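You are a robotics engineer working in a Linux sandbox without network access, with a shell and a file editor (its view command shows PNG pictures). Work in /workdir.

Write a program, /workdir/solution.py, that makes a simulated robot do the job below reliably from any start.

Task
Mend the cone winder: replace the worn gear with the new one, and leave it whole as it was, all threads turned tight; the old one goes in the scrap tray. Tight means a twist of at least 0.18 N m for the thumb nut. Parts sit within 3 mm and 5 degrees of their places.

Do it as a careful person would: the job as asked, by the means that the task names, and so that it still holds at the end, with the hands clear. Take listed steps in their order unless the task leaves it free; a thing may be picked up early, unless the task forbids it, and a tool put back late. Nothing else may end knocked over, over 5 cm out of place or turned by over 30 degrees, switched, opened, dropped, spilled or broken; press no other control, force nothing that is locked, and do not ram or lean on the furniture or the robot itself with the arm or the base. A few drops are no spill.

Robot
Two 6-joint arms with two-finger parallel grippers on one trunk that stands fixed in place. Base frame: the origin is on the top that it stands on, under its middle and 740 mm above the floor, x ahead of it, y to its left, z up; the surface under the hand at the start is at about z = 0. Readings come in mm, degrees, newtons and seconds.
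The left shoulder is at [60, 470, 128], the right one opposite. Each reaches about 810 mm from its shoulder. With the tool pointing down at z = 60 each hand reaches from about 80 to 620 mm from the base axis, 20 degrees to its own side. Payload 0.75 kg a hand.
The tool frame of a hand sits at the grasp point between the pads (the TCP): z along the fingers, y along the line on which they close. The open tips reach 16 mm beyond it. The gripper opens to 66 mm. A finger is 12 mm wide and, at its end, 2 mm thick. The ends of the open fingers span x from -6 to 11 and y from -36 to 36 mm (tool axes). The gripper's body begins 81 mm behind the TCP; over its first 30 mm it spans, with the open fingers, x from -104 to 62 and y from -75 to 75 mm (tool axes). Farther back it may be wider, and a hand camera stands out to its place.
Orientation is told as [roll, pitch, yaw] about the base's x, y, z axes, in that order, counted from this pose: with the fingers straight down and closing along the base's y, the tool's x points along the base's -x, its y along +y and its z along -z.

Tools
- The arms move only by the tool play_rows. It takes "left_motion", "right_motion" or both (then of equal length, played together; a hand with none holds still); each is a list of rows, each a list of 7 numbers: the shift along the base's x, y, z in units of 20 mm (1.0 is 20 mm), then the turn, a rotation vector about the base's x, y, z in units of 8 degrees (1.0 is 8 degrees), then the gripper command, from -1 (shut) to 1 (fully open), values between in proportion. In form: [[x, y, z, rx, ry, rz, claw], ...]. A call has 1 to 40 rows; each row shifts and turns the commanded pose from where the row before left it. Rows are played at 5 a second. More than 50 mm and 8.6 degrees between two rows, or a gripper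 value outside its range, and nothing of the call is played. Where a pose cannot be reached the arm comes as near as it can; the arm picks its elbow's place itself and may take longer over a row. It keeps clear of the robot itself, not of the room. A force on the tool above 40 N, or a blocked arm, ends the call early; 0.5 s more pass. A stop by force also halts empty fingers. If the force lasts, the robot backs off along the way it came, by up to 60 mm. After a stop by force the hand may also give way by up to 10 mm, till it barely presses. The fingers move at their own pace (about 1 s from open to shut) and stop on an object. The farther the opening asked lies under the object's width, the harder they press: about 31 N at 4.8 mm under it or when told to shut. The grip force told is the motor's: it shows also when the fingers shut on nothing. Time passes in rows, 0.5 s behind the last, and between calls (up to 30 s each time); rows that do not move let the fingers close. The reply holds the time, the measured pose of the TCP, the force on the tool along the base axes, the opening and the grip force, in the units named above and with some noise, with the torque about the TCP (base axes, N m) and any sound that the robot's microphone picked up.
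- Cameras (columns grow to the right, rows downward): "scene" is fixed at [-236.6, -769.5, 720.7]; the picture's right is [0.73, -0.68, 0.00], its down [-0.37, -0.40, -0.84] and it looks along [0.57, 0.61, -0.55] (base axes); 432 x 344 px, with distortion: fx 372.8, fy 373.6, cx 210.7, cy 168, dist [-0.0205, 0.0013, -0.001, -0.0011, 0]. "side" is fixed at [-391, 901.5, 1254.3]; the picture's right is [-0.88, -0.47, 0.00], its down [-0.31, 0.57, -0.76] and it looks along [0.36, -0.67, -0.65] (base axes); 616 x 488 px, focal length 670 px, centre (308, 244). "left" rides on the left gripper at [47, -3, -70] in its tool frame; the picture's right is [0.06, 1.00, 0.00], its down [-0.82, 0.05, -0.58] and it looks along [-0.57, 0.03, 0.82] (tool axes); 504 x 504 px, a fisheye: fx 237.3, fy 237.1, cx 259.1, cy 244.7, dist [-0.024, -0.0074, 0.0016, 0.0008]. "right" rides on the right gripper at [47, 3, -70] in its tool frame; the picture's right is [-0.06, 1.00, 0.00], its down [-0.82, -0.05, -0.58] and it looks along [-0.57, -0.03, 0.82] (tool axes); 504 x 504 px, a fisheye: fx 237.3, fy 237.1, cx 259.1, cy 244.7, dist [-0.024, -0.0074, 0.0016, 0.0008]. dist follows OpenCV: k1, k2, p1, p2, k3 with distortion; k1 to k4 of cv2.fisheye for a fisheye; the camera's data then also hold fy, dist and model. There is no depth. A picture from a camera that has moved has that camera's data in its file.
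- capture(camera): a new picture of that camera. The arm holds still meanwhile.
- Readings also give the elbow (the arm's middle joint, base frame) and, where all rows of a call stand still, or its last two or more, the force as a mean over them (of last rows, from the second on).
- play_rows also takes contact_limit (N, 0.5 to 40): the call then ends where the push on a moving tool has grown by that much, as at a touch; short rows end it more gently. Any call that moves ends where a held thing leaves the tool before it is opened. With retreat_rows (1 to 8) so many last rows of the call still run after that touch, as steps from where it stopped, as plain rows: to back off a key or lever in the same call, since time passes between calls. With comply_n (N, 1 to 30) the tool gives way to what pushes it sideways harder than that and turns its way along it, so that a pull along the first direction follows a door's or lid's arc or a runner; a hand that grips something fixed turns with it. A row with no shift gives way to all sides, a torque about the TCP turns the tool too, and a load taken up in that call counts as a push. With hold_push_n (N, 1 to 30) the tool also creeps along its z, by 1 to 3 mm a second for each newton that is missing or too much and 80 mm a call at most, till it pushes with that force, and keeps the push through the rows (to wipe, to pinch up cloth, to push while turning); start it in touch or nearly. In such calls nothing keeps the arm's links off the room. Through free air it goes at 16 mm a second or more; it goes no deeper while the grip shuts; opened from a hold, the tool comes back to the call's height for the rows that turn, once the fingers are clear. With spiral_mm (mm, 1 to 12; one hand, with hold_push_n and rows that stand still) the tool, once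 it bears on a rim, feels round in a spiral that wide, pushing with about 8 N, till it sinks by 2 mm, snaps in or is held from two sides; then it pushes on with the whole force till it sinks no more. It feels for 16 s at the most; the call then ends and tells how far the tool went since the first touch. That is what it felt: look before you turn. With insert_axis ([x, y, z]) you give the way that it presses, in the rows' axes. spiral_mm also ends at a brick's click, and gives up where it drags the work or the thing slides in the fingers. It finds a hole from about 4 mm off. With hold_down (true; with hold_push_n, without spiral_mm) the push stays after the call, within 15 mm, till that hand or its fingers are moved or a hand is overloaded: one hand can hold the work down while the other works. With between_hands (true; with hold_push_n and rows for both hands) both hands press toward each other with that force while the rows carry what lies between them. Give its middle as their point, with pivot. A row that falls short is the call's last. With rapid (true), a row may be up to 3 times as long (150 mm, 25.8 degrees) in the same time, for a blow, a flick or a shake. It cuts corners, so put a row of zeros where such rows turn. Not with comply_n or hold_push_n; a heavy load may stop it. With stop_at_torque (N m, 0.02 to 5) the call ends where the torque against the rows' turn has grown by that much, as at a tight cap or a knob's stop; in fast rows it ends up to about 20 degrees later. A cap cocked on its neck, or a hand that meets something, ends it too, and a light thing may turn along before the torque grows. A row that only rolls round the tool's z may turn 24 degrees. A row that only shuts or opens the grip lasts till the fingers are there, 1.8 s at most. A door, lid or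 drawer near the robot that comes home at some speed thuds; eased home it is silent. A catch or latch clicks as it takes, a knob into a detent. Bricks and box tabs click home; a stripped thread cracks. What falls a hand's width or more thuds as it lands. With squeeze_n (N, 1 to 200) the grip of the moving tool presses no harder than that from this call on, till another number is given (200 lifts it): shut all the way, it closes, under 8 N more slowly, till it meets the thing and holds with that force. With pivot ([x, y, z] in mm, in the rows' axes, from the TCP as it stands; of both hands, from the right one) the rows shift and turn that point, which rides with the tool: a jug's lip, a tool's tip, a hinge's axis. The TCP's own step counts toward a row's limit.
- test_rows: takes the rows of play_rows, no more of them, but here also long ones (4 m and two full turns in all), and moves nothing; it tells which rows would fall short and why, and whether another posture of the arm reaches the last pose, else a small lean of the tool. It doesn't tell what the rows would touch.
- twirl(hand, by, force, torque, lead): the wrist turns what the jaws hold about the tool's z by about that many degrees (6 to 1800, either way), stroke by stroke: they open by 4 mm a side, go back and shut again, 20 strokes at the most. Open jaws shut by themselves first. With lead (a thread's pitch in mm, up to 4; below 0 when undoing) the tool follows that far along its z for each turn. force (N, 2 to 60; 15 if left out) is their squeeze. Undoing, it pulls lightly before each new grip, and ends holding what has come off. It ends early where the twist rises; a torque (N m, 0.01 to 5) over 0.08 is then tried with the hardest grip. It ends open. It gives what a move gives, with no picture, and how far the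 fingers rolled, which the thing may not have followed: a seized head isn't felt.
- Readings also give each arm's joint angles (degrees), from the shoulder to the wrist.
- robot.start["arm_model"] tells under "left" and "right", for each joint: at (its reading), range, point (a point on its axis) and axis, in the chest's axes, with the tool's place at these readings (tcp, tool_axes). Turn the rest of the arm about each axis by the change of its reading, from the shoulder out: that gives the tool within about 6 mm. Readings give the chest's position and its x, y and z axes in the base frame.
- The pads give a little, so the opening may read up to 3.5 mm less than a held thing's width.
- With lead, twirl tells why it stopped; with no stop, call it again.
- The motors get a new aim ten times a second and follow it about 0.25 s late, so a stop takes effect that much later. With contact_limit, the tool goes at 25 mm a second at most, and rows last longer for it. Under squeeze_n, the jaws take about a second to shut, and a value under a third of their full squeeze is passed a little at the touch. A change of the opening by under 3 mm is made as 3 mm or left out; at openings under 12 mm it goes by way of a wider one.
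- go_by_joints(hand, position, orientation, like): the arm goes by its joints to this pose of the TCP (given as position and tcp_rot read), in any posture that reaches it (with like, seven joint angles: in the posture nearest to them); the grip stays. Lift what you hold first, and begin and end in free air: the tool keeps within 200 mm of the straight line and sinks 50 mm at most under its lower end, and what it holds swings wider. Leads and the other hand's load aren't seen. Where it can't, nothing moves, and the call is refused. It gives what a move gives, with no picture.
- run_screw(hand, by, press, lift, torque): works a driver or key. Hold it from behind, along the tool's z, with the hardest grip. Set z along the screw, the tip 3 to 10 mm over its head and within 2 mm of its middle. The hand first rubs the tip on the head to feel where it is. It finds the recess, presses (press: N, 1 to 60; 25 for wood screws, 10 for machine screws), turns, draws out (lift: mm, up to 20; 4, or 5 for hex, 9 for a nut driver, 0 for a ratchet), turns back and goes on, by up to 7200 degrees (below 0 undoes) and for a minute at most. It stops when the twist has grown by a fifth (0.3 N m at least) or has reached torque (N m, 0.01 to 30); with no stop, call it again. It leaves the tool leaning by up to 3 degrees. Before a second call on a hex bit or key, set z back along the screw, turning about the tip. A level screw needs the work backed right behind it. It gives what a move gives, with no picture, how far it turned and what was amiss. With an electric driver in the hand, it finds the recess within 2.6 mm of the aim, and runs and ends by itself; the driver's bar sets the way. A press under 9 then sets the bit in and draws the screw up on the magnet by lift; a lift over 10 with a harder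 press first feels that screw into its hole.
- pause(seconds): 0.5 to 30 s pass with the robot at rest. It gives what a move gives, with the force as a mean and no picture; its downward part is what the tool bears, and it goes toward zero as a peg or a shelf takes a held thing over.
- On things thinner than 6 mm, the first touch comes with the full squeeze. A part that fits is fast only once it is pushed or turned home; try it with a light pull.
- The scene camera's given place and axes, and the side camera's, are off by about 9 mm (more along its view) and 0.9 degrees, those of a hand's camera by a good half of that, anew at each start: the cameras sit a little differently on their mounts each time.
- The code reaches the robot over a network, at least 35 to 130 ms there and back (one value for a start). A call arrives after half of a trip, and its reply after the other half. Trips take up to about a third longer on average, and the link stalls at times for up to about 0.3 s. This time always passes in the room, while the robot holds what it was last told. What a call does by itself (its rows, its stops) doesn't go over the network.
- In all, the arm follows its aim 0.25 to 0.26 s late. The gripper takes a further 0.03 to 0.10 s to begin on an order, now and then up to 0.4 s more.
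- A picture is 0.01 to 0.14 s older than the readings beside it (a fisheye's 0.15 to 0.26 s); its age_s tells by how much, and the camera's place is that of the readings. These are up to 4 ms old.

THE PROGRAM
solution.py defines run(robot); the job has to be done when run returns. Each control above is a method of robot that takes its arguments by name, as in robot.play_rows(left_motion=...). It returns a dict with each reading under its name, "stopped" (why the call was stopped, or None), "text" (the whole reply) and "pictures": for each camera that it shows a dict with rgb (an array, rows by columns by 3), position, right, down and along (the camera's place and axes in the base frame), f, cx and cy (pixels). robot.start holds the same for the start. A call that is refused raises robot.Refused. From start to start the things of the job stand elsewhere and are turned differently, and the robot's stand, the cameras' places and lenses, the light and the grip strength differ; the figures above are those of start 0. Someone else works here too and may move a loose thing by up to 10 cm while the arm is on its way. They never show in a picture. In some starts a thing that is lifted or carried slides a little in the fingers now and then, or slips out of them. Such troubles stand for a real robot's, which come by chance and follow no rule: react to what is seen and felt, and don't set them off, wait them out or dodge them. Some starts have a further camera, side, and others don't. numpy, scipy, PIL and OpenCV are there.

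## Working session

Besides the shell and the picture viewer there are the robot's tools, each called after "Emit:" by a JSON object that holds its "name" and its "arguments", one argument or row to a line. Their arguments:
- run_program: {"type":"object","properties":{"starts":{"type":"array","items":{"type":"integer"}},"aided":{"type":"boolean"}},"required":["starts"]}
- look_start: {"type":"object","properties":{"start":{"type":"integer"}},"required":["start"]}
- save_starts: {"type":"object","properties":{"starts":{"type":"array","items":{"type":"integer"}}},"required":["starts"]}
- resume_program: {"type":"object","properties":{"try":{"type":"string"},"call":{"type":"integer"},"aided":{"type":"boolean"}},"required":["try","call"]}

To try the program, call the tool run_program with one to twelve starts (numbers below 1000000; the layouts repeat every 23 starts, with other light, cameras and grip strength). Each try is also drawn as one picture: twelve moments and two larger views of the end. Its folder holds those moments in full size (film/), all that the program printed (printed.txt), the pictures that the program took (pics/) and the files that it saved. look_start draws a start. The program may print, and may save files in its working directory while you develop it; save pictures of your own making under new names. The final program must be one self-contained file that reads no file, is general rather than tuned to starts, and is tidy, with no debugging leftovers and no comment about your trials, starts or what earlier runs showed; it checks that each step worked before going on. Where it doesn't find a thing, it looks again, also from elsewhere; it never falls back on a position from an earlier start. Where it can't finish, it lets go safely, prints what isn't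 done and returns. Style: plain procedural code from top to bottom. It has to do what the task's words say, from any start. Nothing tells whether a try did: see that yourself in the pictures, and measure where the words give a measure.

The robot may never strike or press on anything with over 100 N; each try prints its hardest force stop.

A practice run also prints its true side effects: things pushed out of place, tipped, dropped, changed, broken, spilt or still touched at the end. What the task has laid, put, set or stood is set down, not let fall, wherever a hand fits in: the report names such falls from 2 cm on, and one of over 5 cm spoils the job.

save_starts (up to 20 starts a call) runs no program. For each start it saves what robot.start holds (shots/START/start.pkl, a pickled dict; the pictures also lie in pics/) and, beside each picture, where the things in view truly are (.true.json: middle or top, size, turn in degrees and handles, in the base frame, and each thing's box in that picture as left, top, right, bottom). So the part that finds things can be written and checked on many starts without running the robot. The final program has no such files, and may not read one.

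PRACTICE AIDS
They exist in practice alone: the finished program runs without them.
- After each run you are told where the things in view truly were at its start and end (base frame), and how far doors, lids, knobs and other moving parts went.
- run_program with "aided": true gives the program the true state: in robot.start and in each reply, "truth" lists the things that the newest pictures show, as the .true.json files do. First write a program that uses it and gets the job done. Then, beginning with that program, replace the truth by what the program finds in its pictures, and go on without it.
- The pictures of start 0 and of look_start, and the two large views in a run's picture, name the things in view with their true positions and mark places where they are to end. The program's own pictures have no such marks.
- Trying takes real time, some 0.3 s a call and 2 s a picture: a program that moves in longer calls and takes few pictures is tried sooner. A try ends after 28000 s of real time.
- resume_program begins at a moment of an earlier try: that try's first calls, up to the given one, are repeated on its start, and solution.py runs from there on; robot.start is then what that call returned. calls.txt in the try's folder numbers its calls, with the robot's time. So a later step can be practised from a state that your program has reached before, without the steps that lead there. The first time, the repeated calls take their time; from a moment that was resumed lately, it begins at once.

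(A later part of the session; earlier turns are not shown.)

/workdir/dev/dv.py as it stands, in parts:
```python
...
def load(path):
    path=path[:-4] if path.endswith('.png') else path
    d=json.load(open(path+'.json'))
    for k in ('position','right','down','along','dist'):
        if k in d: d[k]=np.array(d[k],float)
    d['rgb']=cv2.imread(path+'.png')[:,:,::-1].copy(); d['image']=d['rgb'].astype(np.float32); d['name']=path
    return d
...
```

Emit:
{"name": "run_program", "arguments": {
  "starts": [0],
  "aided": true
}}

```text
start 0: the program crashed; ended at 152 s after 87 calls; force stops 0; side effects: none; picture: runs/036_start0/film.png
truly, at the start (base frame, mm): drive gear middle [255.0, 82.0, 58.0], turned -90.0 degrees; spindle gear middle [255.0, -40.0, 58.0], turned -90.0 degrees; new gear middle [208.0, -172.0, 23.0], turned -121.0 degrees; bridge plate middle [255.0, 30.0, 62.0], turned -90.0 degrees; thumb nut middle [255.0, 10.0, 75.0], turned -90.0 degrees; winding head middle [255.0, -40.0, 104.0], turned -90.0 degrees; winder crank middle [255.0, 99.0, 96.0], turned -90.0 degrees; worn gear middle [255.0, 10.0, 44.0], turned -84.0 degrees; scrap tray top [270.0, -340.0, 15.0], turned -90.0 degrees; cone winder base middle [255.0, 30.0, 44.0], turned -90.0 degrees; cone winder project board middle [320.0, -70.0, 6.0], turned -90.0 degrees; scrap tray middle [270.0, -340.0, 22.0], turned -90.0 degrees; cone winder leaflet middle [574.0, -405.0, 133.0], turned -90.0 degrees; paper tape roll middle [650.0, 220.0, 8.0], turned -90.0 degrees; blue t-shirt middle [422.0, 421.0, 34.0], its own corners (two of the hem, then the upper outer ends) [[422.0, 352.0, 2.0], [422.0, 409.0, 1.0], [516.0, 450.0, 1.0], [340.0, 362.0, 5.0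]], the middle of its top edge [427.0, 512.0, 2.0], 21% lying open; ribbon reel middle [640.0, 315.0, 11.0], turned -20.0 degrees
truly, at the end (base frame, mm): drive gear middle [255.0, 82.0, 58.0], turned -91.0 degrees; spindle gear middle [255.0, -40.0, 58.0], turned -90.0 degrees; new gear middle [208.0, -172.0, 23.0], turned -121.0 degrees; bridge plate middle [255.0, 30.0, 62.0], turned -90.0 degrees; thumb nut middle [255.0, 10.0, 75.0], turned -90.0 degrees; winding head middle [366.0, -149.0, 46.0], turned -91.0 degrees; winder crank middle [188.0, 206.0, 22.0], turned -64.0 degrees; worn gear middle [255.0, 10.0, 44.0], turned -84.0 degrees; scrap tray top [270.0, -340.0, 15.0], turned -90.0 degrees; cone winder base middle [255.0, 30.0, 44.0], turned -90.0 degrees; scrap tray middle [270.0, -340.0, 22.0], turned -90.0 degrees; cone winder project board middle [320.0, -70.0, 6.0], turned -90.0 degrees; blue t-shirt middle [422.0, 421.0, 34.0], its own corners (two of the hem, then the upper outer ends) [[422.0, 352.0, 2.0], [422.0, 409.0, 1.0], [516.0, 450.0, 1.0], [340.0, 362.0, 5.0]], the middle of its top edge [427.0, 512.0, 2.0], 21% lying open; cone winder leaflet middle [574.0, -405.0, 133.0], turned -90.0 degrees; paper tape roll middle [650.0, 220.0, 8.0], turned -90.0 degrees; ribbon reel middle [640.0, 315.0, 11.0], turned -20.0 degrees
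.] [-0.19  0.16 -0.04] [-0.06  0.07  0.04]
[132] look left bo112/1.00 ba143/0.92 br94/1.00 nu65/0.75 cr110/0.93 [ 0.21  0.06 -0.09  0.    0.01 -0.04] [ -0.  81. 110.] [-0.15  0.09 -0.07] [-0.07  0.11  0.01]
[136] trim 1 [0.9  0.42 0.4 ] [ 0.54 -0.02 -0.91 -0.1 ]
[138] shut crank left [-0.6  78.34 92.12] [-7.34  7.69 89.93] F [1.5, -0.2, 1.9] M [-0.01, 0.0, 0.0] w 25.0 31.1 None []
[140] pull left [  0.48  73.98 126.98] [-8.96  8.12 90.08] F [0.0, -0.1, -3.3] M [-0.06, -0.01, 0.01] w 25.0 30.7 None ['heard: pop']
[140] TRUE winder crank [255.0, 95.0, 130.0] -90.0 2
[140] TRUE cone winder base [255.0, 30.0, 44.0] -90.0 0
[140] look left bo88/0.99 ba136/0.94 br78/0.96 nu72/0.86 [-0.12 -0.14 -0.22  0.04 -0.02 -0.03] [  0.  74. 128.] [-0.24  0.05 -0.02] [-0.08  0.09  0.  ]
[140] grip crank 95 0.83 [-0.2   0.01  0.01  0.19 -0.31 -0.08]
[140] TRUE winder crank [255.0, 95.0, 131.0] -90.0 2
[140] TRUE cone winder base [255.0, 30.0, 44.0] -90.0 0
[144] travel right [  4. -51. 148.] [  20. -230.  195.] -42 at 195
[148] travel left [  1.  74. 128.] [-10. 194.  51.] 90 at 128
Traceback (most recent call last):
  File "solution.py", line 1565, in run
    try: _run(robot)
         ~~~~^^^^^^^
  File "solution.py", line 1504, in run
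    persist(pull_off, "left", "crank", 10)
    ~~~~~~~^^^^^^^^^^^^^^^^^^^^^^^^^^^^^^^
  File "solution.py", line 1561, in persist
    _persist(step, *arguments); save_state(DEV["step"])
    ~~~~~~~~^^^^^^^^^^^^^^^^^^
  File "solution.py", line 1496, in persist
    return step(*arguments)
  File "solution.py", line 1331, in pull_off
    park(hand, name)
    ~~~~^^^^^^^^^^^^
  File "solution.py", line 1232, in park
    set_down(hand, name, parking_place(hand, name))
    ~~~~~~~~^^^^^^^^^^^^^^^^^^^^^^^^^^^^^^^^^^^^^^^
  File "solution.py", line 1204, in set_down
    travel(hand, raised(goal, 16))
    ~~~~~~^^^^^^^^^^^^^^^^^^^^^^^^
  File "solution.py", line 1053, in travel
    return go(hand, *[T for T, end in zip(ends, (start, goal)) if height > end[2, 3] + 1], goal)
  File "solution.py", line 573, in go
    raise Mishap(f"the {hand} arm was stopped on its way ({stopped})")
<run_path>.Mishap: the left arm was stopped on its way (stopped in row 12 (left hand): the held thing left the tool; the commanded pose is now the measured one)
```

```bash
cd /workdir; cut -c1-190 runs/036_start0/printed.txt | grep -v "look\|travel" | head -60; python3 - <<'EOF'
import pickle,numpy as np
np.set_printoptions(precision=2,suppress=True,linewidth=200)
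T,A=pickle.load(open('/workdir/runs/036_start0/trace.pkl','rb'))
t=T[-1]; print(t['reply']['text'][:1500]); print(np.array(t['args']['left_motion'])[:,:3]*20, t['true']['left'][:3,3])
EOF
ls runs/036_start0/film
```

```text
[6] mount right 186 1.0 [ 4.92 -2.88 -5.81 -0.2   0.01  0.37]
[42] mount left 186 1.0 [ 7.18  2.26 -5.68 -0.14 -0.02  0.07]
[60] STATE 1 60.4
[60] STEP 2 locate right new gear
[65] search new gear 0.89 [ -46.88 -181.95   22.92] (0, 0, 0) 0 300 1.0 [ -47.27 -182.07   11.32] [-0.    0.04 57.3 ]
[65] search new gear 0.85 [ -45.49 -185.21   27.74] (142, 0, 0) 0 39 0.21 [ -45.66 -179.21   37.28] [ -0.15 -34.49 -45.75]
[65] search new gear 0.85 [ -44.06 -180.59   27.74] (142, 0, 0) 180 65 0.34 [ -43.49 -188.96   37.17] [  0.79  34.18 -45.98]
[65] search new gear 0.84 [ -46.93 -185.13   27.74] (142, 0, 0) 315 46 0.24 [ -40.98 -179.68   36.83] [-24.34 -26.56 -44.56]
[65] search new gear 0.83 [ -42.62 -182.24   27.74] (142, 0, 0) 135 49 0.28 [ -47.78 -189.49   36.79] [ 26.01  24.41 -44.84]
[65] STATE 2 65.4
[65] STEP 3 locate right tray
[68] search tray 0.91 [  13.61 -350.26   21.9 ] (0, 0, 0) 0 90 0.54 [  14.74 -352.73   10.85] [ 0.04 -0.   57.3 ]
[68] search tray 0.88 [  15.68 -350.24   21.9 ] (0, 0, 0) 10 55 0.33 [  14.68 -350.25   10.9 ] [-0.01 -0.01 57.3 ]
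[68] search tray 0.87 [  13.61 -350.26   21.9 ] (0, 0, 0) 80 73 0.36 [  13.73 -349.54   10.89] [ 0.01 -0.   57.3 ]
[68] search tray 0.81 [  15.68 -350.24   21.9 ] (0, 0, 0) 20 17 0.1 [  16.02 -350.21   10.9 ] [-0.  -0.  57.3]
[68] search tray 0.81 [  13.88 -352.98   21.9 ] (0, 0, 0) 70 16 0.1 [  13.82 -353.19   10.9 ] [ 0.  -0.  57.3]
[71] search tray 0.97 [  15.16 -349.28   21.9 ] (0, 0, 0) 0 115 0.68 [  14.91 -350.41   10.71] [-0.   -0.03 57.3 ]
[71] search tray 0.9 [  15.16 -349.28   21.9 ] (0, 0, 0) 10 104 0.61 [  14.86 -349.61   10.79] [ 0.01 -0.03 57.3 ]
[71] search tray 0.9 [  15.16 -349.28   21.9 ] (0, 0, 0) 80 99 0.58 [  14.87 -349.67   10.79] [-0.01 -0.03 57.3 ]
[71] search tray 0.83 [  15.18 -350.91   21.9 ] (0, 0, 0) 20 20 0.12 [  15.28 -350.42   10.89] [ 0.  -0.  57.3]
[71] search tray 0.82 [  15.18 -350.91   21.9 ] (0, 0, 0) 70 18 0.1 [  15.27 -350.97   10.9 ] [ 0.   0.  57.3]
[71] STATE 3 70.9
[71] STEP 4 pull_off right head 30
[79] trim 1 [0.87 0.16 1.16] [ 0.57 -1.11  1.27  0.17]
[81] steady left [-0.3  12.31 98.42] [-14.99  15.88  83.94] F [1.0, -1.2, 10.1] M [-0.07, -0.06, -0.06] w 16.3 0.0 None []
[92] trim 1 [0.96 0.31 0.6 ] [ 0.62  0.01 -0.97  0.19]
[94] shut head right [  0.38 -61.31  91.48] [ 22.08  24.65 -82.87] F [1.2, 0.1, 0.3] M [-0.09, 0.05, 0.04] w 34.8 31.2 None []
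[96] pull right [  4.03 -56.03 133.73] [ 24.57  25.49 -82.8 ] F [0.6, -0.4, -2.5] M [0.02, -0.02, -0.02] w 34.8 31.1 None ['heard: pop']
[96] TRUE winding head [257.0, -36.0, 147.0] -91.0 5
[96] TRUE cone winder base [255.0, 30.0, 44.0] -90.0 0
[96] grip head 21 0.78 [-0.46 -0.13 -0.04 -0.3   0.92 -0.19]
[96] TRUE winding head [257.0, -36.0, 147.0] -91.0 5
[96] TRUE cone winder base [255.0, 30.0, 44.0] -90.0 0
[107] grip head 26 0.84 [-0.03 -0.01  0.03 -0.02  0.01 -0.01]
[110] down head right [ 112.02 -169.75   34.36] [ 21.48  23.93 -83.7 ] F [0.4, -1.5, 7.0] M [-0.04, 0.22, 0.1] w 34.8 31.4 None []
[114] STATE 4 114.0
[114] STEP 5 pull_off left crank 10
[122] trim 1 [0.61 0.18 0.61] [ 0.62  0.15 -0.54 -0.27]
[125] steady right [  1.64 -14.73  97.35] [ 26.2   28.43 -81.83] F [0.7, 3.2, 6.3] M [0.17, -0.05, -0.06] w 15.9 0.6 None []
[136] trim 1 [0.9  0.42 0.4 ] [ 0.54 -0.02 -0.91 -0.1 ]
[138] shut crank left [-0.6  78.34 92.12] [-7.34  7.69 89.93] F [1.5, -0.2, 1.9] M [-0.01, 0.0, 0.0] w 25.0 31.1 None []
[140] pull left [  0.48  73.98 126.98] [-8.96  8.12 90.08] F [0.0, -0.1, -3.3] M [-0.06, -0.01, 0.01] w 25.0 30.7 None ['heard: pop']
[140] TRUE winder crank [255.0, 95.0, 130.0] -90.0 2
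[140] TRUE cone winder base [255.0, 30.0, 44.0] -90.0 0
[140] grip crank 95 0.83 [-0.2   0.01  0.01  0.19 -0.31 -0.08]
[140] TRUE winder crank [255.0, 95.0, 131.0] -90.0 2
[140] TRUE cone winder base [255.0, 30.0, 44.0] -90.0 0
Traceback (most recent call last):
  File "solution.py", line 1565, in run
    try: _run(robot)
         ~~~~^^^^^^^
  File "solution.py", line 1504, in run
    persist(pull_off, "left", "crank", 10)
    ~~~~~~~^^^^^^^^^^^^^^^^^^^^^^^^^^^^^^^
  File "solution.py", line 1561, in persist
    _persist(step, *arguments); save_state(DEV["step"])
clock: 151.7
left_position: [254.0, 208.6, 55.9]
left_tcp_rot: [2.4, 40.6, 98.9]
left_force: [-1.1, 0.4, 0.4]
left_moment: [0.0, -0.07, 0.06]
left_width: 0.0
left_grasp_force: 20.2
left_joint angles: [35.8, -6.2, 0.0, 144.8, 69.9, 31.6, 74.9]
left_elbow: [81.9, 454.0, 433.0]
right_position: [277.2, -225.9, 195.3]
right_tcp_rot: [-2.3, 1.2, -43.2]
right_force: [-0.1, 0.5, 0.2]
right_moment: [-0.04, 0.06, -0.06]
right_width: 15.8
right_grasp_force: 0.1
right_joint angles: [47.6, -4.3, 0.0, 101.3, 1.3, 85.3, 90.5]
right_elbow: [84.9, -443.2, 432.0]
left joints allow a turn about the tool's z of: [250.0, -100.0]
chest position: [0.0, -0.0, 128.0]
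chest axes: [[1.0, 0.0, 0.0], [0.0, 1.0, 0.0], [0.0, 0.0, 1.0]]
stopped in row 12 (left hand): the held thing left the tool; the commanded pose is now the measured one
[[ -1.76  15.84  -6.83]
 [ -0.2   16.44  -0.3 ]
 [  0.01  20.18  -0.4 ]
 [  0.24  22.06  -0.57]
 [  0.32  20.69  -0.74]
 [  0.23  17.15  -0.79]
 [ -1.54  14.23  -0.92]
 [  2.6    0.42 -21.49]
 [  0.85   0.96 -17.34]
 [  0.91   1.26 -20.07]
 [  0.69   1.23 -17.54]
 [  0.44   1.   -13.31]] [-11.63 196.12  49.12]
00_0s.png
01_10s.png
02_28s.png
03_44s.png
04_57s.png
05_71s.png
06_92s.png
07_104s.png
08_115s.png
09_130s.png
10_144s.png
11_152s.png
```

View /workdir/runs/036_start0/film.png

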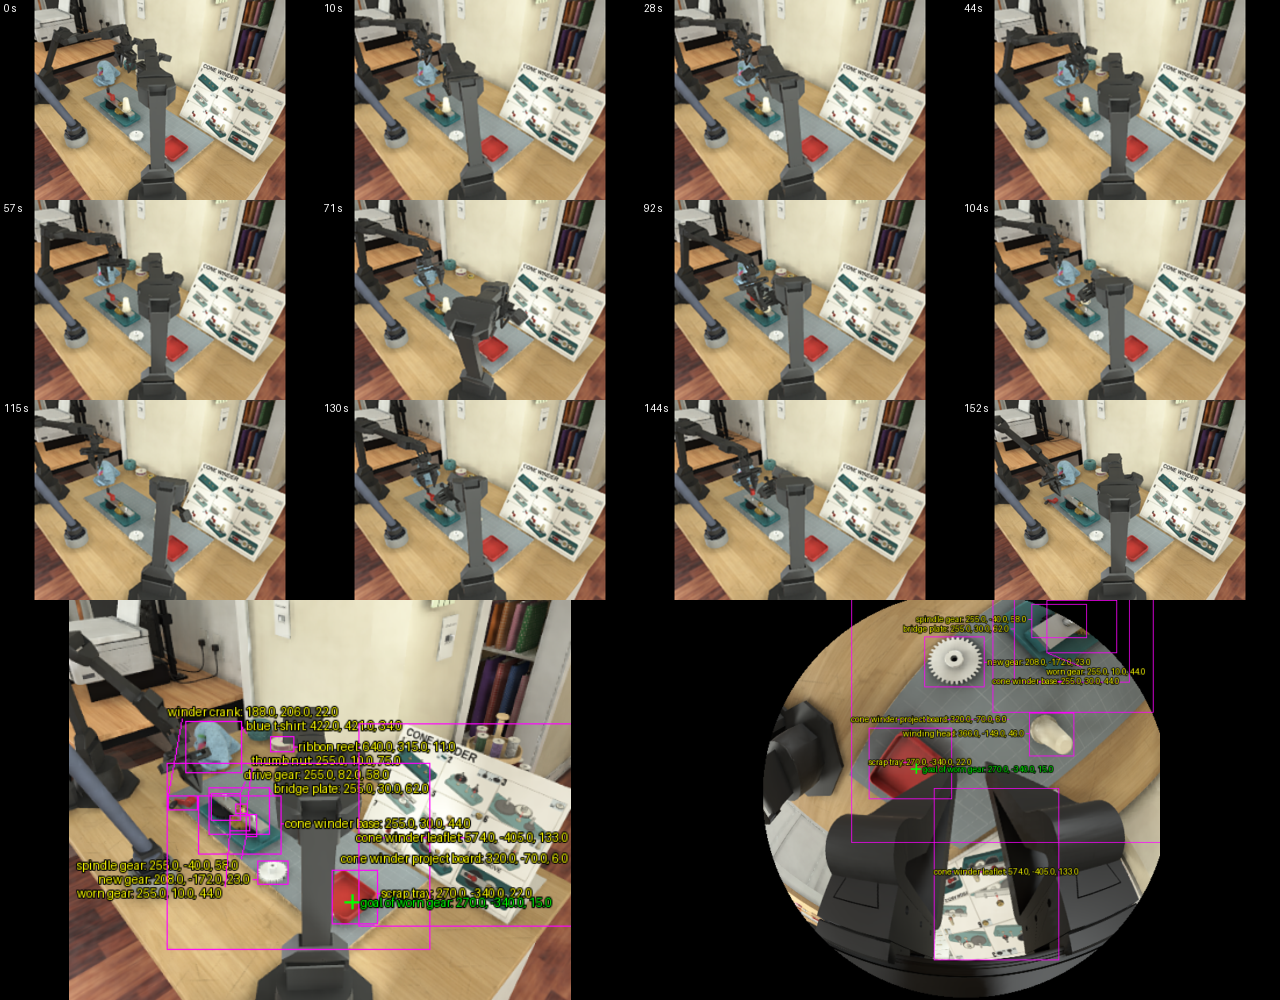

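Emit:
{"name": "run_program", "arguments": {
  "starts": [1,2,3,4]
}}

```text
start 1: the program crashed; ended at 83 s after 38 calls; force stops 0; side effects: none; picture: runs/037_start1/film.png
truly, at the start (base frame, mm): drive gear middle [255.0, 82.0, 58.0], turned -90.0 degrees; spindle gear middle [255.0, -40.0, 58.0], turned -90.0 degrees; new gear middle [161.0, -240.0, 19.0], turned -94.0 degrees; bridge plate middle [255.0, 30.0, 62.0], turned -90.0 degrees; thumb nut middle [255.0, 10.0, 75.0], turned -90.0 degrees; winding head middle [255.0, -40.0, 104.0], turned -90.0 degrees; winder crank middle [255.0, 99.0, 96.0], turned -90.0 degrees; worn gear middle [255.0, 10.0, 44.0], turned -84.0 degrees; scrap tray top [270.0, -340.0, 15.0], turned -90.0 degrees; cone winder base middle [255.0, 30.0, 44.0], turned -90.0 degrees; scrap tray middle [270.0, -340.0, 22.0], turned -90.0 degrees; cone winder project board middle [320.0, -70.0, 6.0], turned -90.0 degrees; cone winder leaflet middle [580.0, -402.0, 133.0], turned -91.0 degrees; blue t-shirt middle [422.0, 421.0, 34.0], its own corners (two of the hem, then the upper outer ends) [[422.0, 352.0, 2.0], [422.0, 409.0, 1.0], [516.0, 450.0, 1.0], [340.0, 362.0, 5.0]], the middle of its top edge [427.0, 512.0, 2.0], 21% lying open; paper tape roll middle [650.0, 220.0, 8.0], turned -90.0 degrees; ribbon reel middle [640.0, 315.0, 11.0], turned -20.0 degrees
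truly, at the end (base frame, mm): drive gear middle [255.0, 82.0, 58.0], turned -90.0 degrees; spindle gear middle [255.0, -40.0, 58.0], turned -90.0 degrees; new gear middle [161.0, -240.0, 19.0], turned -94.0 degrees; bridge plate middle [255.0, 30.0, 62.0], turned -90.0 degrees; thumb nut middle [255.0, 10.0, 75.0], turned -90.0 degrees; winding head middle [255.0, -40.0, 104.0], turned -90.0 degrees; winder crank middle [255.0, 99.0, 96.0], turned -90.0 degrees; worn gear middle [255.0, 10.0, 44.0], turned -84.0 degrees; scrap tray top [270.0, -340.0, 15.0], turned -90.0 degrees; scrap tray middle [270.0, -340.0, 22.0], turned -90.0 degrees; cone winder base middle [255.0, 30.0, 44.0], turned -90.0 degrees; cone winder project board middle [320.0, -70.0, 6.0], turned -90.0 degrees; cone winder leaflet middle [580.0, -402.0, 133.0], turned -91.0 degrees; blue t-shirt middle [422.0, 421.0, 34.0], its own corners (two of the hem, then the upper outer ends) [[422.0, 352.0, 2.0], [422.0, 409.0, 1.0], [516.0, 450.0, 1.0], [340.0, 362.0, 5.0]], the middle of its top edge [427.0, 512.0, 2.0], 21% lying open
   26.13] [ 23.23  25.25 -45.9 ]
[74] travel right [ -86. -125.  131.] [  48. -112.  130.] -85 at 131
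[78] look right bo143/0.87 ba68/0.78 br44/0.88 nu0/0.00 he49/0.73 cr0/0.00 [0.05 0.01 0.06 0.06 0.09 0.03] [  46. -113.  125.] [ 0.03 -0.18 -0.03] [-0.08  0.02  0.01]
[78] search new gear 0.63 [ -8.58 -82.94  46.34] (142, 0, 0) 135 12 0.1 [-14.12 -88.67  92.64] [ 26.51  25.16 -44.13]
[78] search new gear 0.6 [-21.25 -78.6   46.34] (142, 0, 0) 180 7 0.08 [-21.05 -85.59  55.57] [  0.12  35.72 -44.8 ]
[78] search new gear 0.55 [-26.5  -86.26  46.34] (142, 0, 0) 225 3 0.03 [-21.39 -91.63  55.82] [-24.94  25.11 -45.06]
[78] search new gear 0.54 [-22.38 -90.99  46.34] (142, 0, 0) 0 5 0.05 [-22.29 -83.39  55.71] [  0.21 -35.35 -45.09]
[78] search new gear 0.52 [-12.12 -92.1   46.34] (142, 0, 0) 45 9 0.08 [-17.38 -86.66  93.11] [ 25.28 -25.08 -44.89]
[78] travel right [  46. -113.  125.] [ -77. -365.  130.] -85 at 130
[82] look right bo54/0.83 ba0/0.00 br0/0.00 nu0/0.00 he0/0.00 cr0/0.00 [ 0.81 -0.27 -0.66 -0.06  0.11 -0.12] [ -77. -365.  131.] [-0.07  0.01  0.01] [-0.07  0.01  0.01]
[82] search new gear 0.73 [ -12.2  -262.35   27.74] (142, 0, 0) 0 18 0.2 [ -11.24 -255.14   37.28] [ -0.26 -35.07 -45.31]
[82] search new gear 0.63 [ -12.2  -262.35   27.74] (142, 0, 0) 45 12 0.11 [ -17.1  -257.61   37.09] [ 24.67 -24.65 -45.47]
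[82] search new gear 0.58 [ -94.69 -250.87   12.03] (0, 0, 0) 0 75 0.55 [ -96.99 -247.16    0.55] [-2.25 -0.63 57.25]
[82] search new gear 0.57 [ -12.3  -254.99   22.92] (0, 0, 0) 0 15 0.09 [ -12.97 -254.48   10.96] [ 0.47 -0.35 57.3 ]
[82] search new gear 0.53 [ -93.97 -267.77   16.84] (142, 0, 0) 0 23 0.14 [ -94.34 -259.7    26.22] [  0.08 -35.87 -44.69]
Traceback (most recent call last):
  File "solution.py", line 1565, in run
    try: _run(robot)
         ~~~~^^^^^^^
  File "solution.py", line 1501, in run
    persist(locate, "right", "new gear")
    ~~~~~~~^^^^^^^^^^^^^^^^^^^^^^^^^^^^^
  File "solution.py", line 1561, in persist
    _persist(step, *arguments); save_state(DEV["step"])
    ~~~~~~~~^^^^^^^^^^^^^^^^^^
  File "solution.py", line 1496, in persist
    return step(*arguments)
  File "solution.py", line 1118, in locate
    raise Unfinished(f"the {name} was not found")
<run_path>.Unfinished: the new gear was not found

start 2: the program crashed; ended at 373 s after 205 calls; force stops 0; side effects: winder base is still touched; picture: runs/037_start2/film.png
truly, at the start (base frame, mm): drive gear middle [255.0, 82.0, 58.0], turned -90.0 degrees; spindle gear middle [255.0, -40.0, 58.0], turned -90.0 degrees; new gear middle [234.0, -227.0, 23.0], turned 104.0 degrees; bridge plate middle [255.0, 30.0, 62.0], turned -90.0 degrees; thumb nut middle [255.0, 10.0, 75.0], turned -90.0 degrees; winding head middle [255.0, -40.0, 104.0], turned -90.0 degrees; winder crank middle [255.0, 99.0, 96.0], turned -90.0 degrees; worn gear middle [255.0, 10.0, 44.0], turned -84.0 degrees; scrap tray top [270.0, -340.0, 15.0], turned -90.0 degrees; scrap tray middle [270.0, -340.0, 22.0], turned -90.0 degrees; cone winder base middle [255.0, 30.0, 44.0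], turned -90.0 degrees; cone winder project board middle [320.0, -70.0, 6.0], turned -90.0 degrees; cone winder leaflet middle [584.0, -412.0, 133.0], turned -90.0 degrees; blue t-shirt middle [422.0, 421.0, 34.0], its own corners (two of the hem, then the upper outer ends) [[422.0, 352.0, 2.0], [422.0, 409.0, 1.0], [516.0, 450.0, 1.0], [340.0, 362.0, 5.0]], the middle of its top edge [427.0, 512.0, 2.0], 21% lying open
truly, at the end (base frame, mm): drive gear middle [255.0, 82.0, 58.0], turned -90.0 degrees; spindle gear middle [255.0, -40.0, 58.0], turned -89.0 degrees; new gear middle [234.0, -227.0, 23.0], turned 104.0 degrees; bridge plate middle [255.0, 30.0, 62.0], turned -90.0 degrees; thumb nut middle [264.0, 48.0, 75.0], turned -128.0 degrees; winding head middle [367.0, -149.0, 46.0], turned -91.0 degrees; winder crank middle [246.0, 216.0, 33.0], turned -90.0 degrees; worn gear middle [255.0, 10.0, 44.0], turned -84.0 degrees; scrap tray top [270.0, -340.0, 15.0], turned -90.0 degrees; cone winder base middle [255.0, 30.0, 44.0], turned -90.0 degrees; cone winder project board middle [320.0, -70.0, 6.0], turned -90.0 degrees; blue t-shirt middle [422.0, 421.0, 34.0], its own corners (two of the hem, then the upper outer ends) [[422.0, 352.0, 2.0], [422.0, 409.0, 1.0], [516.0, 450.0, 1.0], [340.0, 362.0, 5.0]], the middle of its top edge [427.0, 512.0, 2.0], 21% lying open; scrap tray middle [270.0, -340.0, 22.0], turned -90.0 degrees; ribbon reel middle [640.0, 315.0, 11.0], turned -20.0 degrees; paper tape roll middle [650.0, 220.0, 8.0], turned -90.0 degrees; yarn cake middle [630.0, 430.0, 30.0], turned -70.0 degrees
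isted right [-2.3  -2.38 91.05] [  -0.48    0.26 -128.73] F [-1.2, -5.8, 5.9] M [0.09, 0.13, -0.05] w 25.3 31.0 None []
[312] pull right [-2.39 -2.38 91.15] [  -0.49    0.25 -128.64] F [1.5, 4.7, -3.5] M [0.03, 0.21, 0.02] w 25.3 30.7 None []
[318] look right bo127/1.00 ba120/0.75 br138/1.00 [-0.45 -0.39 -0.45 -0.04  0.04  0.18] [-2. -2. 92.] [-0.33  0.37  0.03] [-0.15  0.31  0.04]
[320] trim 1 [1.14 0.05 0.8 ] [-0.19 -0.68  1.17 -0.41]
[322] shut right [-0.56 -2.21 91.71] [  0.08  -0.33 -97.38] F [-0.6, -1.6, 0.6] M [-0.02, 0.07, 0.0] w 25.3 30.9 None []
[331] twisted right [-1.99 -1.88 92.38] [  -0.4     0.29 -128.33] F [-1.8, -3.4, 7.2] M [0.08, 0.03, -0.06] w 25.3 30.7 None []
[334] pull right [-1.99 -1.88 92.48] [  -0.41    0.29 -128.23] F [1.5, 2.6, -7.4] M [-0.04, 0.21, 0.02] w 25.3 30.4 None []
[339] look right bo126/1.00 ba120/0.77 br137/0.99 [-0.17  0.03 -0.02  0.01 -0.05 -0.03] [-1. -2. 91.] [-0.3   0.5   0.05] [-0.08  0.54 -0.09]
[342] trim 1 [1.16 0.43 0.63] [-0.69 -0.55 -1.22 -0.23]
[344] shut right [-0.98 -2.72 94.37] [  0.65   0.04 -97.25] F [0.9, 3.1, 0.3] M [-0.07, 0.14, -0.02] w 25.3 30.9 None []
[352] twisted right [-1.95  0.76 98.73] [   0.92    1.5  -127.97] F [0.2, 0.7, 6.7] M [0.07, -0.04, -0.03] w 25.3 31.7 None []
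[355] pull right [-2.6   0.39 99.61] [   1.15    1.06 -127.89] F [-0.4, -0.9, -3.1] M [0.11, -0.03, 0.0] w 25.3 30.8 None []
[361] look right bo132/1.00 ba129/0.79 br128/0.91 [-0.06 -0.01 -0.17  0.01 -0.03 -0.04] [-3.  0. 97.] [-0.31  0.45  0.05] [-0.2   0.44  0.07]
[371] trim 6 [0.24 0.41 0.62] [-0.85 -0.53 -0.32  1.36]
Traceback (most recent call last):
  File "solution.py", line 1565, in run
    try: _run(robot)
         ~~~~^^^^^^^
  File "solution.py", line 1506, in run
    persist(take_nut_off, "right")
    ~~~~~~~^^^^^^^^^^^^^^^^^^^^^^^
  File "solution.py", line 1561, in persist
    _persist(step, *arguments); save_state(DEV["step"])
    ~~~~~~~~^^^^^^^^^^^^^^^^^^
  File "solution.py", line 1496, in persist
    return step(*arguments)
  File "solution.py", line 1383, in take_nut_off
    grip_seated_nut(hand, STROKE / 2)
    ~~~~~~~~~~~~~~~^^^^^^^^^^^^^^^^^^
  File "solution.py", line 1363, in grip_seated_nut
    raise Mishap("the fingers missed the nut")
<run_path>.Mishap: the fingers missed the nut

start 3: the program crashed; ended at 452 s after 240 calls; force stops 0; side effects: winder bridge is still touched; picture: runs/037_start3/film.png
truly, at the start (base frame, mm): drive gear middle [255.0, 82.0, 58.0], turned -90.0 degrees; spindle gear middle [255.0, -40.0, 58.0], turned -90.0 degrees; new gear middle [148.0, -176.0, 17.0], turned 3.0 degrees; bridge plate middle [255.0, 30.0, 62.0], turned -90.0 degrees; thumb nut middle [255.0, 10.0, 75.0], turned -90.0 degrees; winding head middle [255.0, -40.0, 104.0], turned -90.0 degrees; winder crank middle [255.0, 99.0, 96.0], turned -90.0 degrees; worn gear middle [255.0, 10.0, 44.0], turned -84.0 degrees; scrap tray top [270.0, -340.0, 15.0], turned -90.0 degrees; cone winder base middle [255.0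, 30.0, 44.0], turned -90.0 degrees; cone winder project board middle [320.0, -70.0, 6.0], turned -90.0 degrees; scrap tray middle [270.0, -340.0, 22.0], turned -90.0 degrees; cone winder leaflet middle [585.0, -390.0, 133.0], turned -90.0 degrees; paper tape roll middle [650.0, 220.0, 8.0], turned -90.0 degrees; blue t-shirt middle [422.0, 421.0, 34.0], its own corners (two of the hem, then the upper outer ends) [[422.0, 352.0, 2.0], [422.0, 409.0, 1.0], [516.0, 450.0, 1.0], [340.0, 362.0, 5.0]], the middle of its top edge [427.0, 512.0, 2.0], 21% lying open; ribbon reel middle [640.0, 315.0, 11.0], turned -20.0 degrees
truly, at the end (base frame, mm): drive gear middle [255.0, 82.0, 58.0], turned -92.0 degrees; spindle gear middle [255.0, -40.0, 58.0], turned -90.0 degrees; new gear middle [149.0, -176.0, 18.0], turned 3.0 degrees; bridge plate middle [383.0, 129.0, 16.0], turned -90.0 degrees; thumb nut middle [360.0, -60.0, 19.0], turned 170.0 degrees; winding head middle [364.0, -150.0, 46.0], turned -91.0 degrees; winder crank middle [246.0, 216.0, 33.0], turned -90.0 degrees; worn gear middle [274.0, -342.0, 27.0], turned -86.0 degrees; scrap tray top [270.0, -340.0, 15.0], turned -90.0 degrees; cone winder base middle [255.0, 30.0, 44.0], turned -90.0 degrees; scrap tray middle [270.0, -340.0, 22.0], turned -90.0 degrees; cone winder project board middle [320.0, -70.0, 6.0], turned -90.0 degrees; paper tape roll middle [650.0, 220.0, 8.0], turned -90.0 degrees; blue t-shirt middle [422.0, 421.0, 34.0], its own corners (two of the hem, then the upper outer ends) [[422.0, 352.0, 2.0], [422.0, 409.0, 1.0], [516.0, 450.0, 1.0], [340.0, 362.0, 5.0]], the middle of its top edge [427.0, 512.0, 2.0], 21% lying open; ribbon reel middle [640.0, 315.0, 11.0], turned -20.0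 degrees; yarn cake middle [630.0, 430.0, 30.0], turned -70.0 degrees
.9 None []
[429] look right bo70/1.00 ba172/0.96 [ 0.02  0.09 -0.26  0.02  0.03  0.03] [  0.  -1. 129.] [-0.13  0.28  0.03] [-0.12  0.39  0.01]
[429] grip worn gear 145 0.69 [ 0.02  0.19 -0.47  0.01  0.12 -3.83]
[429] travel right [  0.  -1. 129.] [  15. -353.   59.] -85 at 129
[436] look right bo36/1.00 ba0/0.00 [-0.12 -0.32 -0.09 -0.02  0.06  0.03] [  18. -354.   62.] [-0.13  0.19 -0.  ] [-0.13  0.19 -0.  ]
[436] grip worn gear 138 0.64 [ 0.01  0.03 -0.22 -0.03 -0.17 -0.03]
[441] down worn gear right [  18.02 -353.11   43.49] [ -0.22   0.21 -84.64] F [-1.3, -1.6, 12.7] M [-0.08, 0.13, -0.02] w 20.7 33.1 None []
[445] STATE 10 445.4
[445] STEP 11 fit_loose right new gear
[446] travel right [  22. -354.   80.] [-106. -221.  130.] -85 at 130
[450] look right bo90/0.95 ba0/0.00 [ 0.48 -0.21 -0.11 -0.09  0.15  0.02] [-103. -220.  131.] [-0.13  0.19 -0.  ] [-0.13  0.19 -0.  ]
[450] confirm new gear 293 0.98 [-104.04 -185.89    5.08] [-9.82  0.25 56.45] [ 2.66  0.06  2.96 -0.05 -0.61 -0.15]
[452] travel right [-103. -220.  131.] [-119. -189.   86.] -100 at 131
Traceback (most recent call last):
  File "solution.py", line 1565, in run
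    try: _run(robot)
         ~~~~^^^^^^^
  File "solution.py", line 1510, in run
    persist(fit_loose, "right", "new gear")
    ~~~~~~~^^^^^^^^^^^^^^^^^^^^^^^^^^^^^^^^
  File "solution.py", line 1561, in persist
    _persist(step, *arguments); save_state(DEV["step"])
    ~~~~~~~~^^^^^^^^^^^^^^^^^^
  File "solution.py", line 1496, in persist
    return step(*arguments)
  File "solution.py", line 1483, in fit_loose
    fetch(hand, name)
    ~~~~~^^^^^^^^^^^^
  File "solution.py", line 1240, in fetch
    close_on(hand, name, choose_grip(hand, name))
    ~~~~~~~~^^^^^^^^^^^^^^^^^^^^^^^^^^^^^^^^^^^^^
  File "solution.py", line 1144, in close_on
    travel(hand, frame_of(name) @ grip @ pose(-55 * Z))
    ~~~~~~^^^^^^^^^^^^^^^^^^^^^^^^^^^^^^^^^^^^^^^^^^^^^
  File "solution.py", line 1053, in travel
    return go(hand, *[T for T, end in zip(ends, (start, goal)) if height > end[2, 3] + 1], goal)
  File "solution.py", line 571, in go
    stopped = follow(hand, path)
  File "solution.py", line 545, in follow
    raise Mishap(f"the way is out of the {hand} arm's reach")
<run_path>.Mishap: the way is out of the right arm's reach

start 4: the program crashed; ended at 516 s after 292 calls; force stops 0; side effects: winder nut is still touched; picture: runs/037_start4/film.png
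truly, at the start (base frame, mm): drive gear middle [255.0, 82.0, 58.0], turned -90.0 degrees; spindle gear middle [255.0, -40.0, 58.0], turned -90.0 degrees; new gear middle [186.0, -207.0, 23.0], turned 177.0 degrees; bridge plate middle [255.0, 30.0, 62.0], turned -90.0 degrees; thumb nut middle [255.0, 10.0, 75.0], turned -90.0 degrees; winding head middle [255.0, -40.0, 104.0], turned -90.0 degrees; winder crank middle [255.0, 99.0, 96.0], turned -90.0 degrees; worn gear middle [255.0, 10.0, 44.0], turned -84.0 degrees; scrap tray top [270.0, -340.0, 15.0], turned -90.0 degrees; cone winder base middle [255.0, 30.0, 44.0], turned -90.0 degrees; cone winder project board middle [320.0, -70.0, 6.0], turned -90.0 degrees; scrap tray middle [270.0, -340.0, 22.0], turned -90.0 degrees; cone winder leaflet middle [586.0, -409.0, 133.0], turned -89.0 degrees
truly, at the end (base frame, mm): drive gear middle [255.0, 82.0, 58.0], turned -92.0 degrees; spindle gear middle [255.0, -40.0, 58.0], turned -91.0 degrees; new gear middle [255.0, 10.0, 44.0], turned 175.0 degrees; bridge plate middle [255.0, 30.0, 62.0], turned -90.0 degrees; thumb nut middle [357.0, -62.0, 29.0], turned -159.0 degrees; winding head middle [366.0, -150.0, 46.0], turned -92.0 degrees; winder crank middle [245.0, 214.0, 33.0], turned -90.0 degrees; worn gear middle [269.0, -339.0, 27.0], turned -86.0 degrees; scrap tray top [270.0, -340.0, 15.0], turned -90.0 degrees; cone winder project board middle [320.0, -70.0, 6.0], turned -90.0 degrees; cone winder base middle [255.0, 30.0, 44.0], turned -90.0 degrees; blue t-shirt middle [422.0, 421.0, 34.0], its own corners (two of the hem, then the upper outer ends) [[422.0, 352.0, 2.0], [422.0, 409.0, 1.0], [516.0, 450.0, 1.0], [340.0, 362.0, 5.0]], the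 middle of its top edge [427.0, 512.0, 2.0], 21% lying open; scrap tray middle [270.0, -340.0, 22.0], turned -90.0 degrees; cone winder leaflet middle [586.0, -409.0, 133.0], turned -89.0 degrees; paper tape roll middle [650.0, 220.0, 8.0], turned -90.0 degrees; ribbon reel middle [640.0, 315.0, 11.0], turned -20.0 degrees

[503] confirm nut 93 0.95 [103.65 -71.04  11.28] [ 0.33 -0.25 57.3 ] [-0.66 -0.18 -0.01  0.   -0.   -0.  ]
[504] travel right [ 108. -105.  129.] [104. -75.  86.] -85 at 129
[506] look right bo91/1.00 ba29/0.74 [-0.03  0.16 -0.21  0.    0.04 -0.04] [103. -75.  85.] [-0.33 -0.2  -0.04] [-0.33 -0.16 -0.06]
[506] confirm nut 79 0.75 [103.74 -71.6   11.29] [ 0.33 -0.25 57.3 ] [ 0.08 -0.55  0.01 -0.    0.   -0.04]
[508] look right bo81/1.00 ba38/1.00 [-0.07 -0.03  0.27  0.05  0.03  0.06] [103. -76.  50.] [-0.34 -0.29 -0.16] [-0.38 -0.29 -0.05]
[508] confirm nut 80 0.75 [103.36 -71.28  11.32] [ 0.33 -0.24 57.3 ] [-0.38  0.31  0.03 -0.    0.    0.03]
[512] trim 1 [0.68 0.22 0.58] [ 0.14  0.5  -0.68 -0.67]
[514] shut nut right [103.4  -75.18  31.43] [ -0.02   0.95 -83.85] F [0.8, 2.0, 3.0] M [-0.05, 0.09, 0.01] w 25.5 33.3 None []
[516] look right bo48/1.00 ba33/0.97 [-0.21 -0.11  0.37  0.01  0.    0.05] [102. -75.  41.] [-0.2  -0.29 -0.28] [-0.22 -0.29 -0.12]
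[516] grip nut 52 0.5 [ 0.11  0.04 -0.15 -0.01 -0.06 -0.  ]
[516] travel right [102. -75.  41.] [ -3.  -3. 118.] -130 at 118
Traceback (most recent call last):
  File "solution.py", line 1565, in run
    try: _run(robot)
         ~~~~^^^^^^^
  File "solution.py", line 1514, in run
    persist(put_nut_on, "right")
    ~~~~~~~^^^^^^^^^^^^^^^^^^^^^
  File "solution.py", line 1561, in persist
    _persist(step, *arguments); save_state(DEV["step"])
    ~~~~~~~~^^^^^^^^^^^^^^^^^^
  File "solution.py", line 1496, in persist
    return step(*arguments)
  File "solution.py", line 1421, in put_nut_on
    start_nut(hand)
    ~~~~~~~~~^^^^^^
  File "solution.py", line 1408, in start_nut
    thread(hand, "nut", nut_yaw(hand, -STROKE / 2))
    ~~~~~~^^^^^^^^^^^^^^^^^^^^^^^^^^^^^^^^^^^^^^^^^
  File "solution.py", line 1260, in thread
    travel(hand, seating(hand, name, yaw, entry + 20))
    ~~~~~~^^^^^^^^^^^^^^^^^^^^^^^^^^^^^^^^^^^^^^^^^^^^
  File "solution.py", line 1053, in travel
    return go(hand, *[T for T, end in zip(ends, (start, goal)) if height > end[2, 3] + 1], goal)
  File "solution.py", line 571, in go
    stopped = follow(hand, path)
  File "solution.py", line 545, in follow
    raise Mishap(f"the way is out of the {hand} arm's reach")
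<run_path>.Mishap: the way is out of the right arm's reach
```

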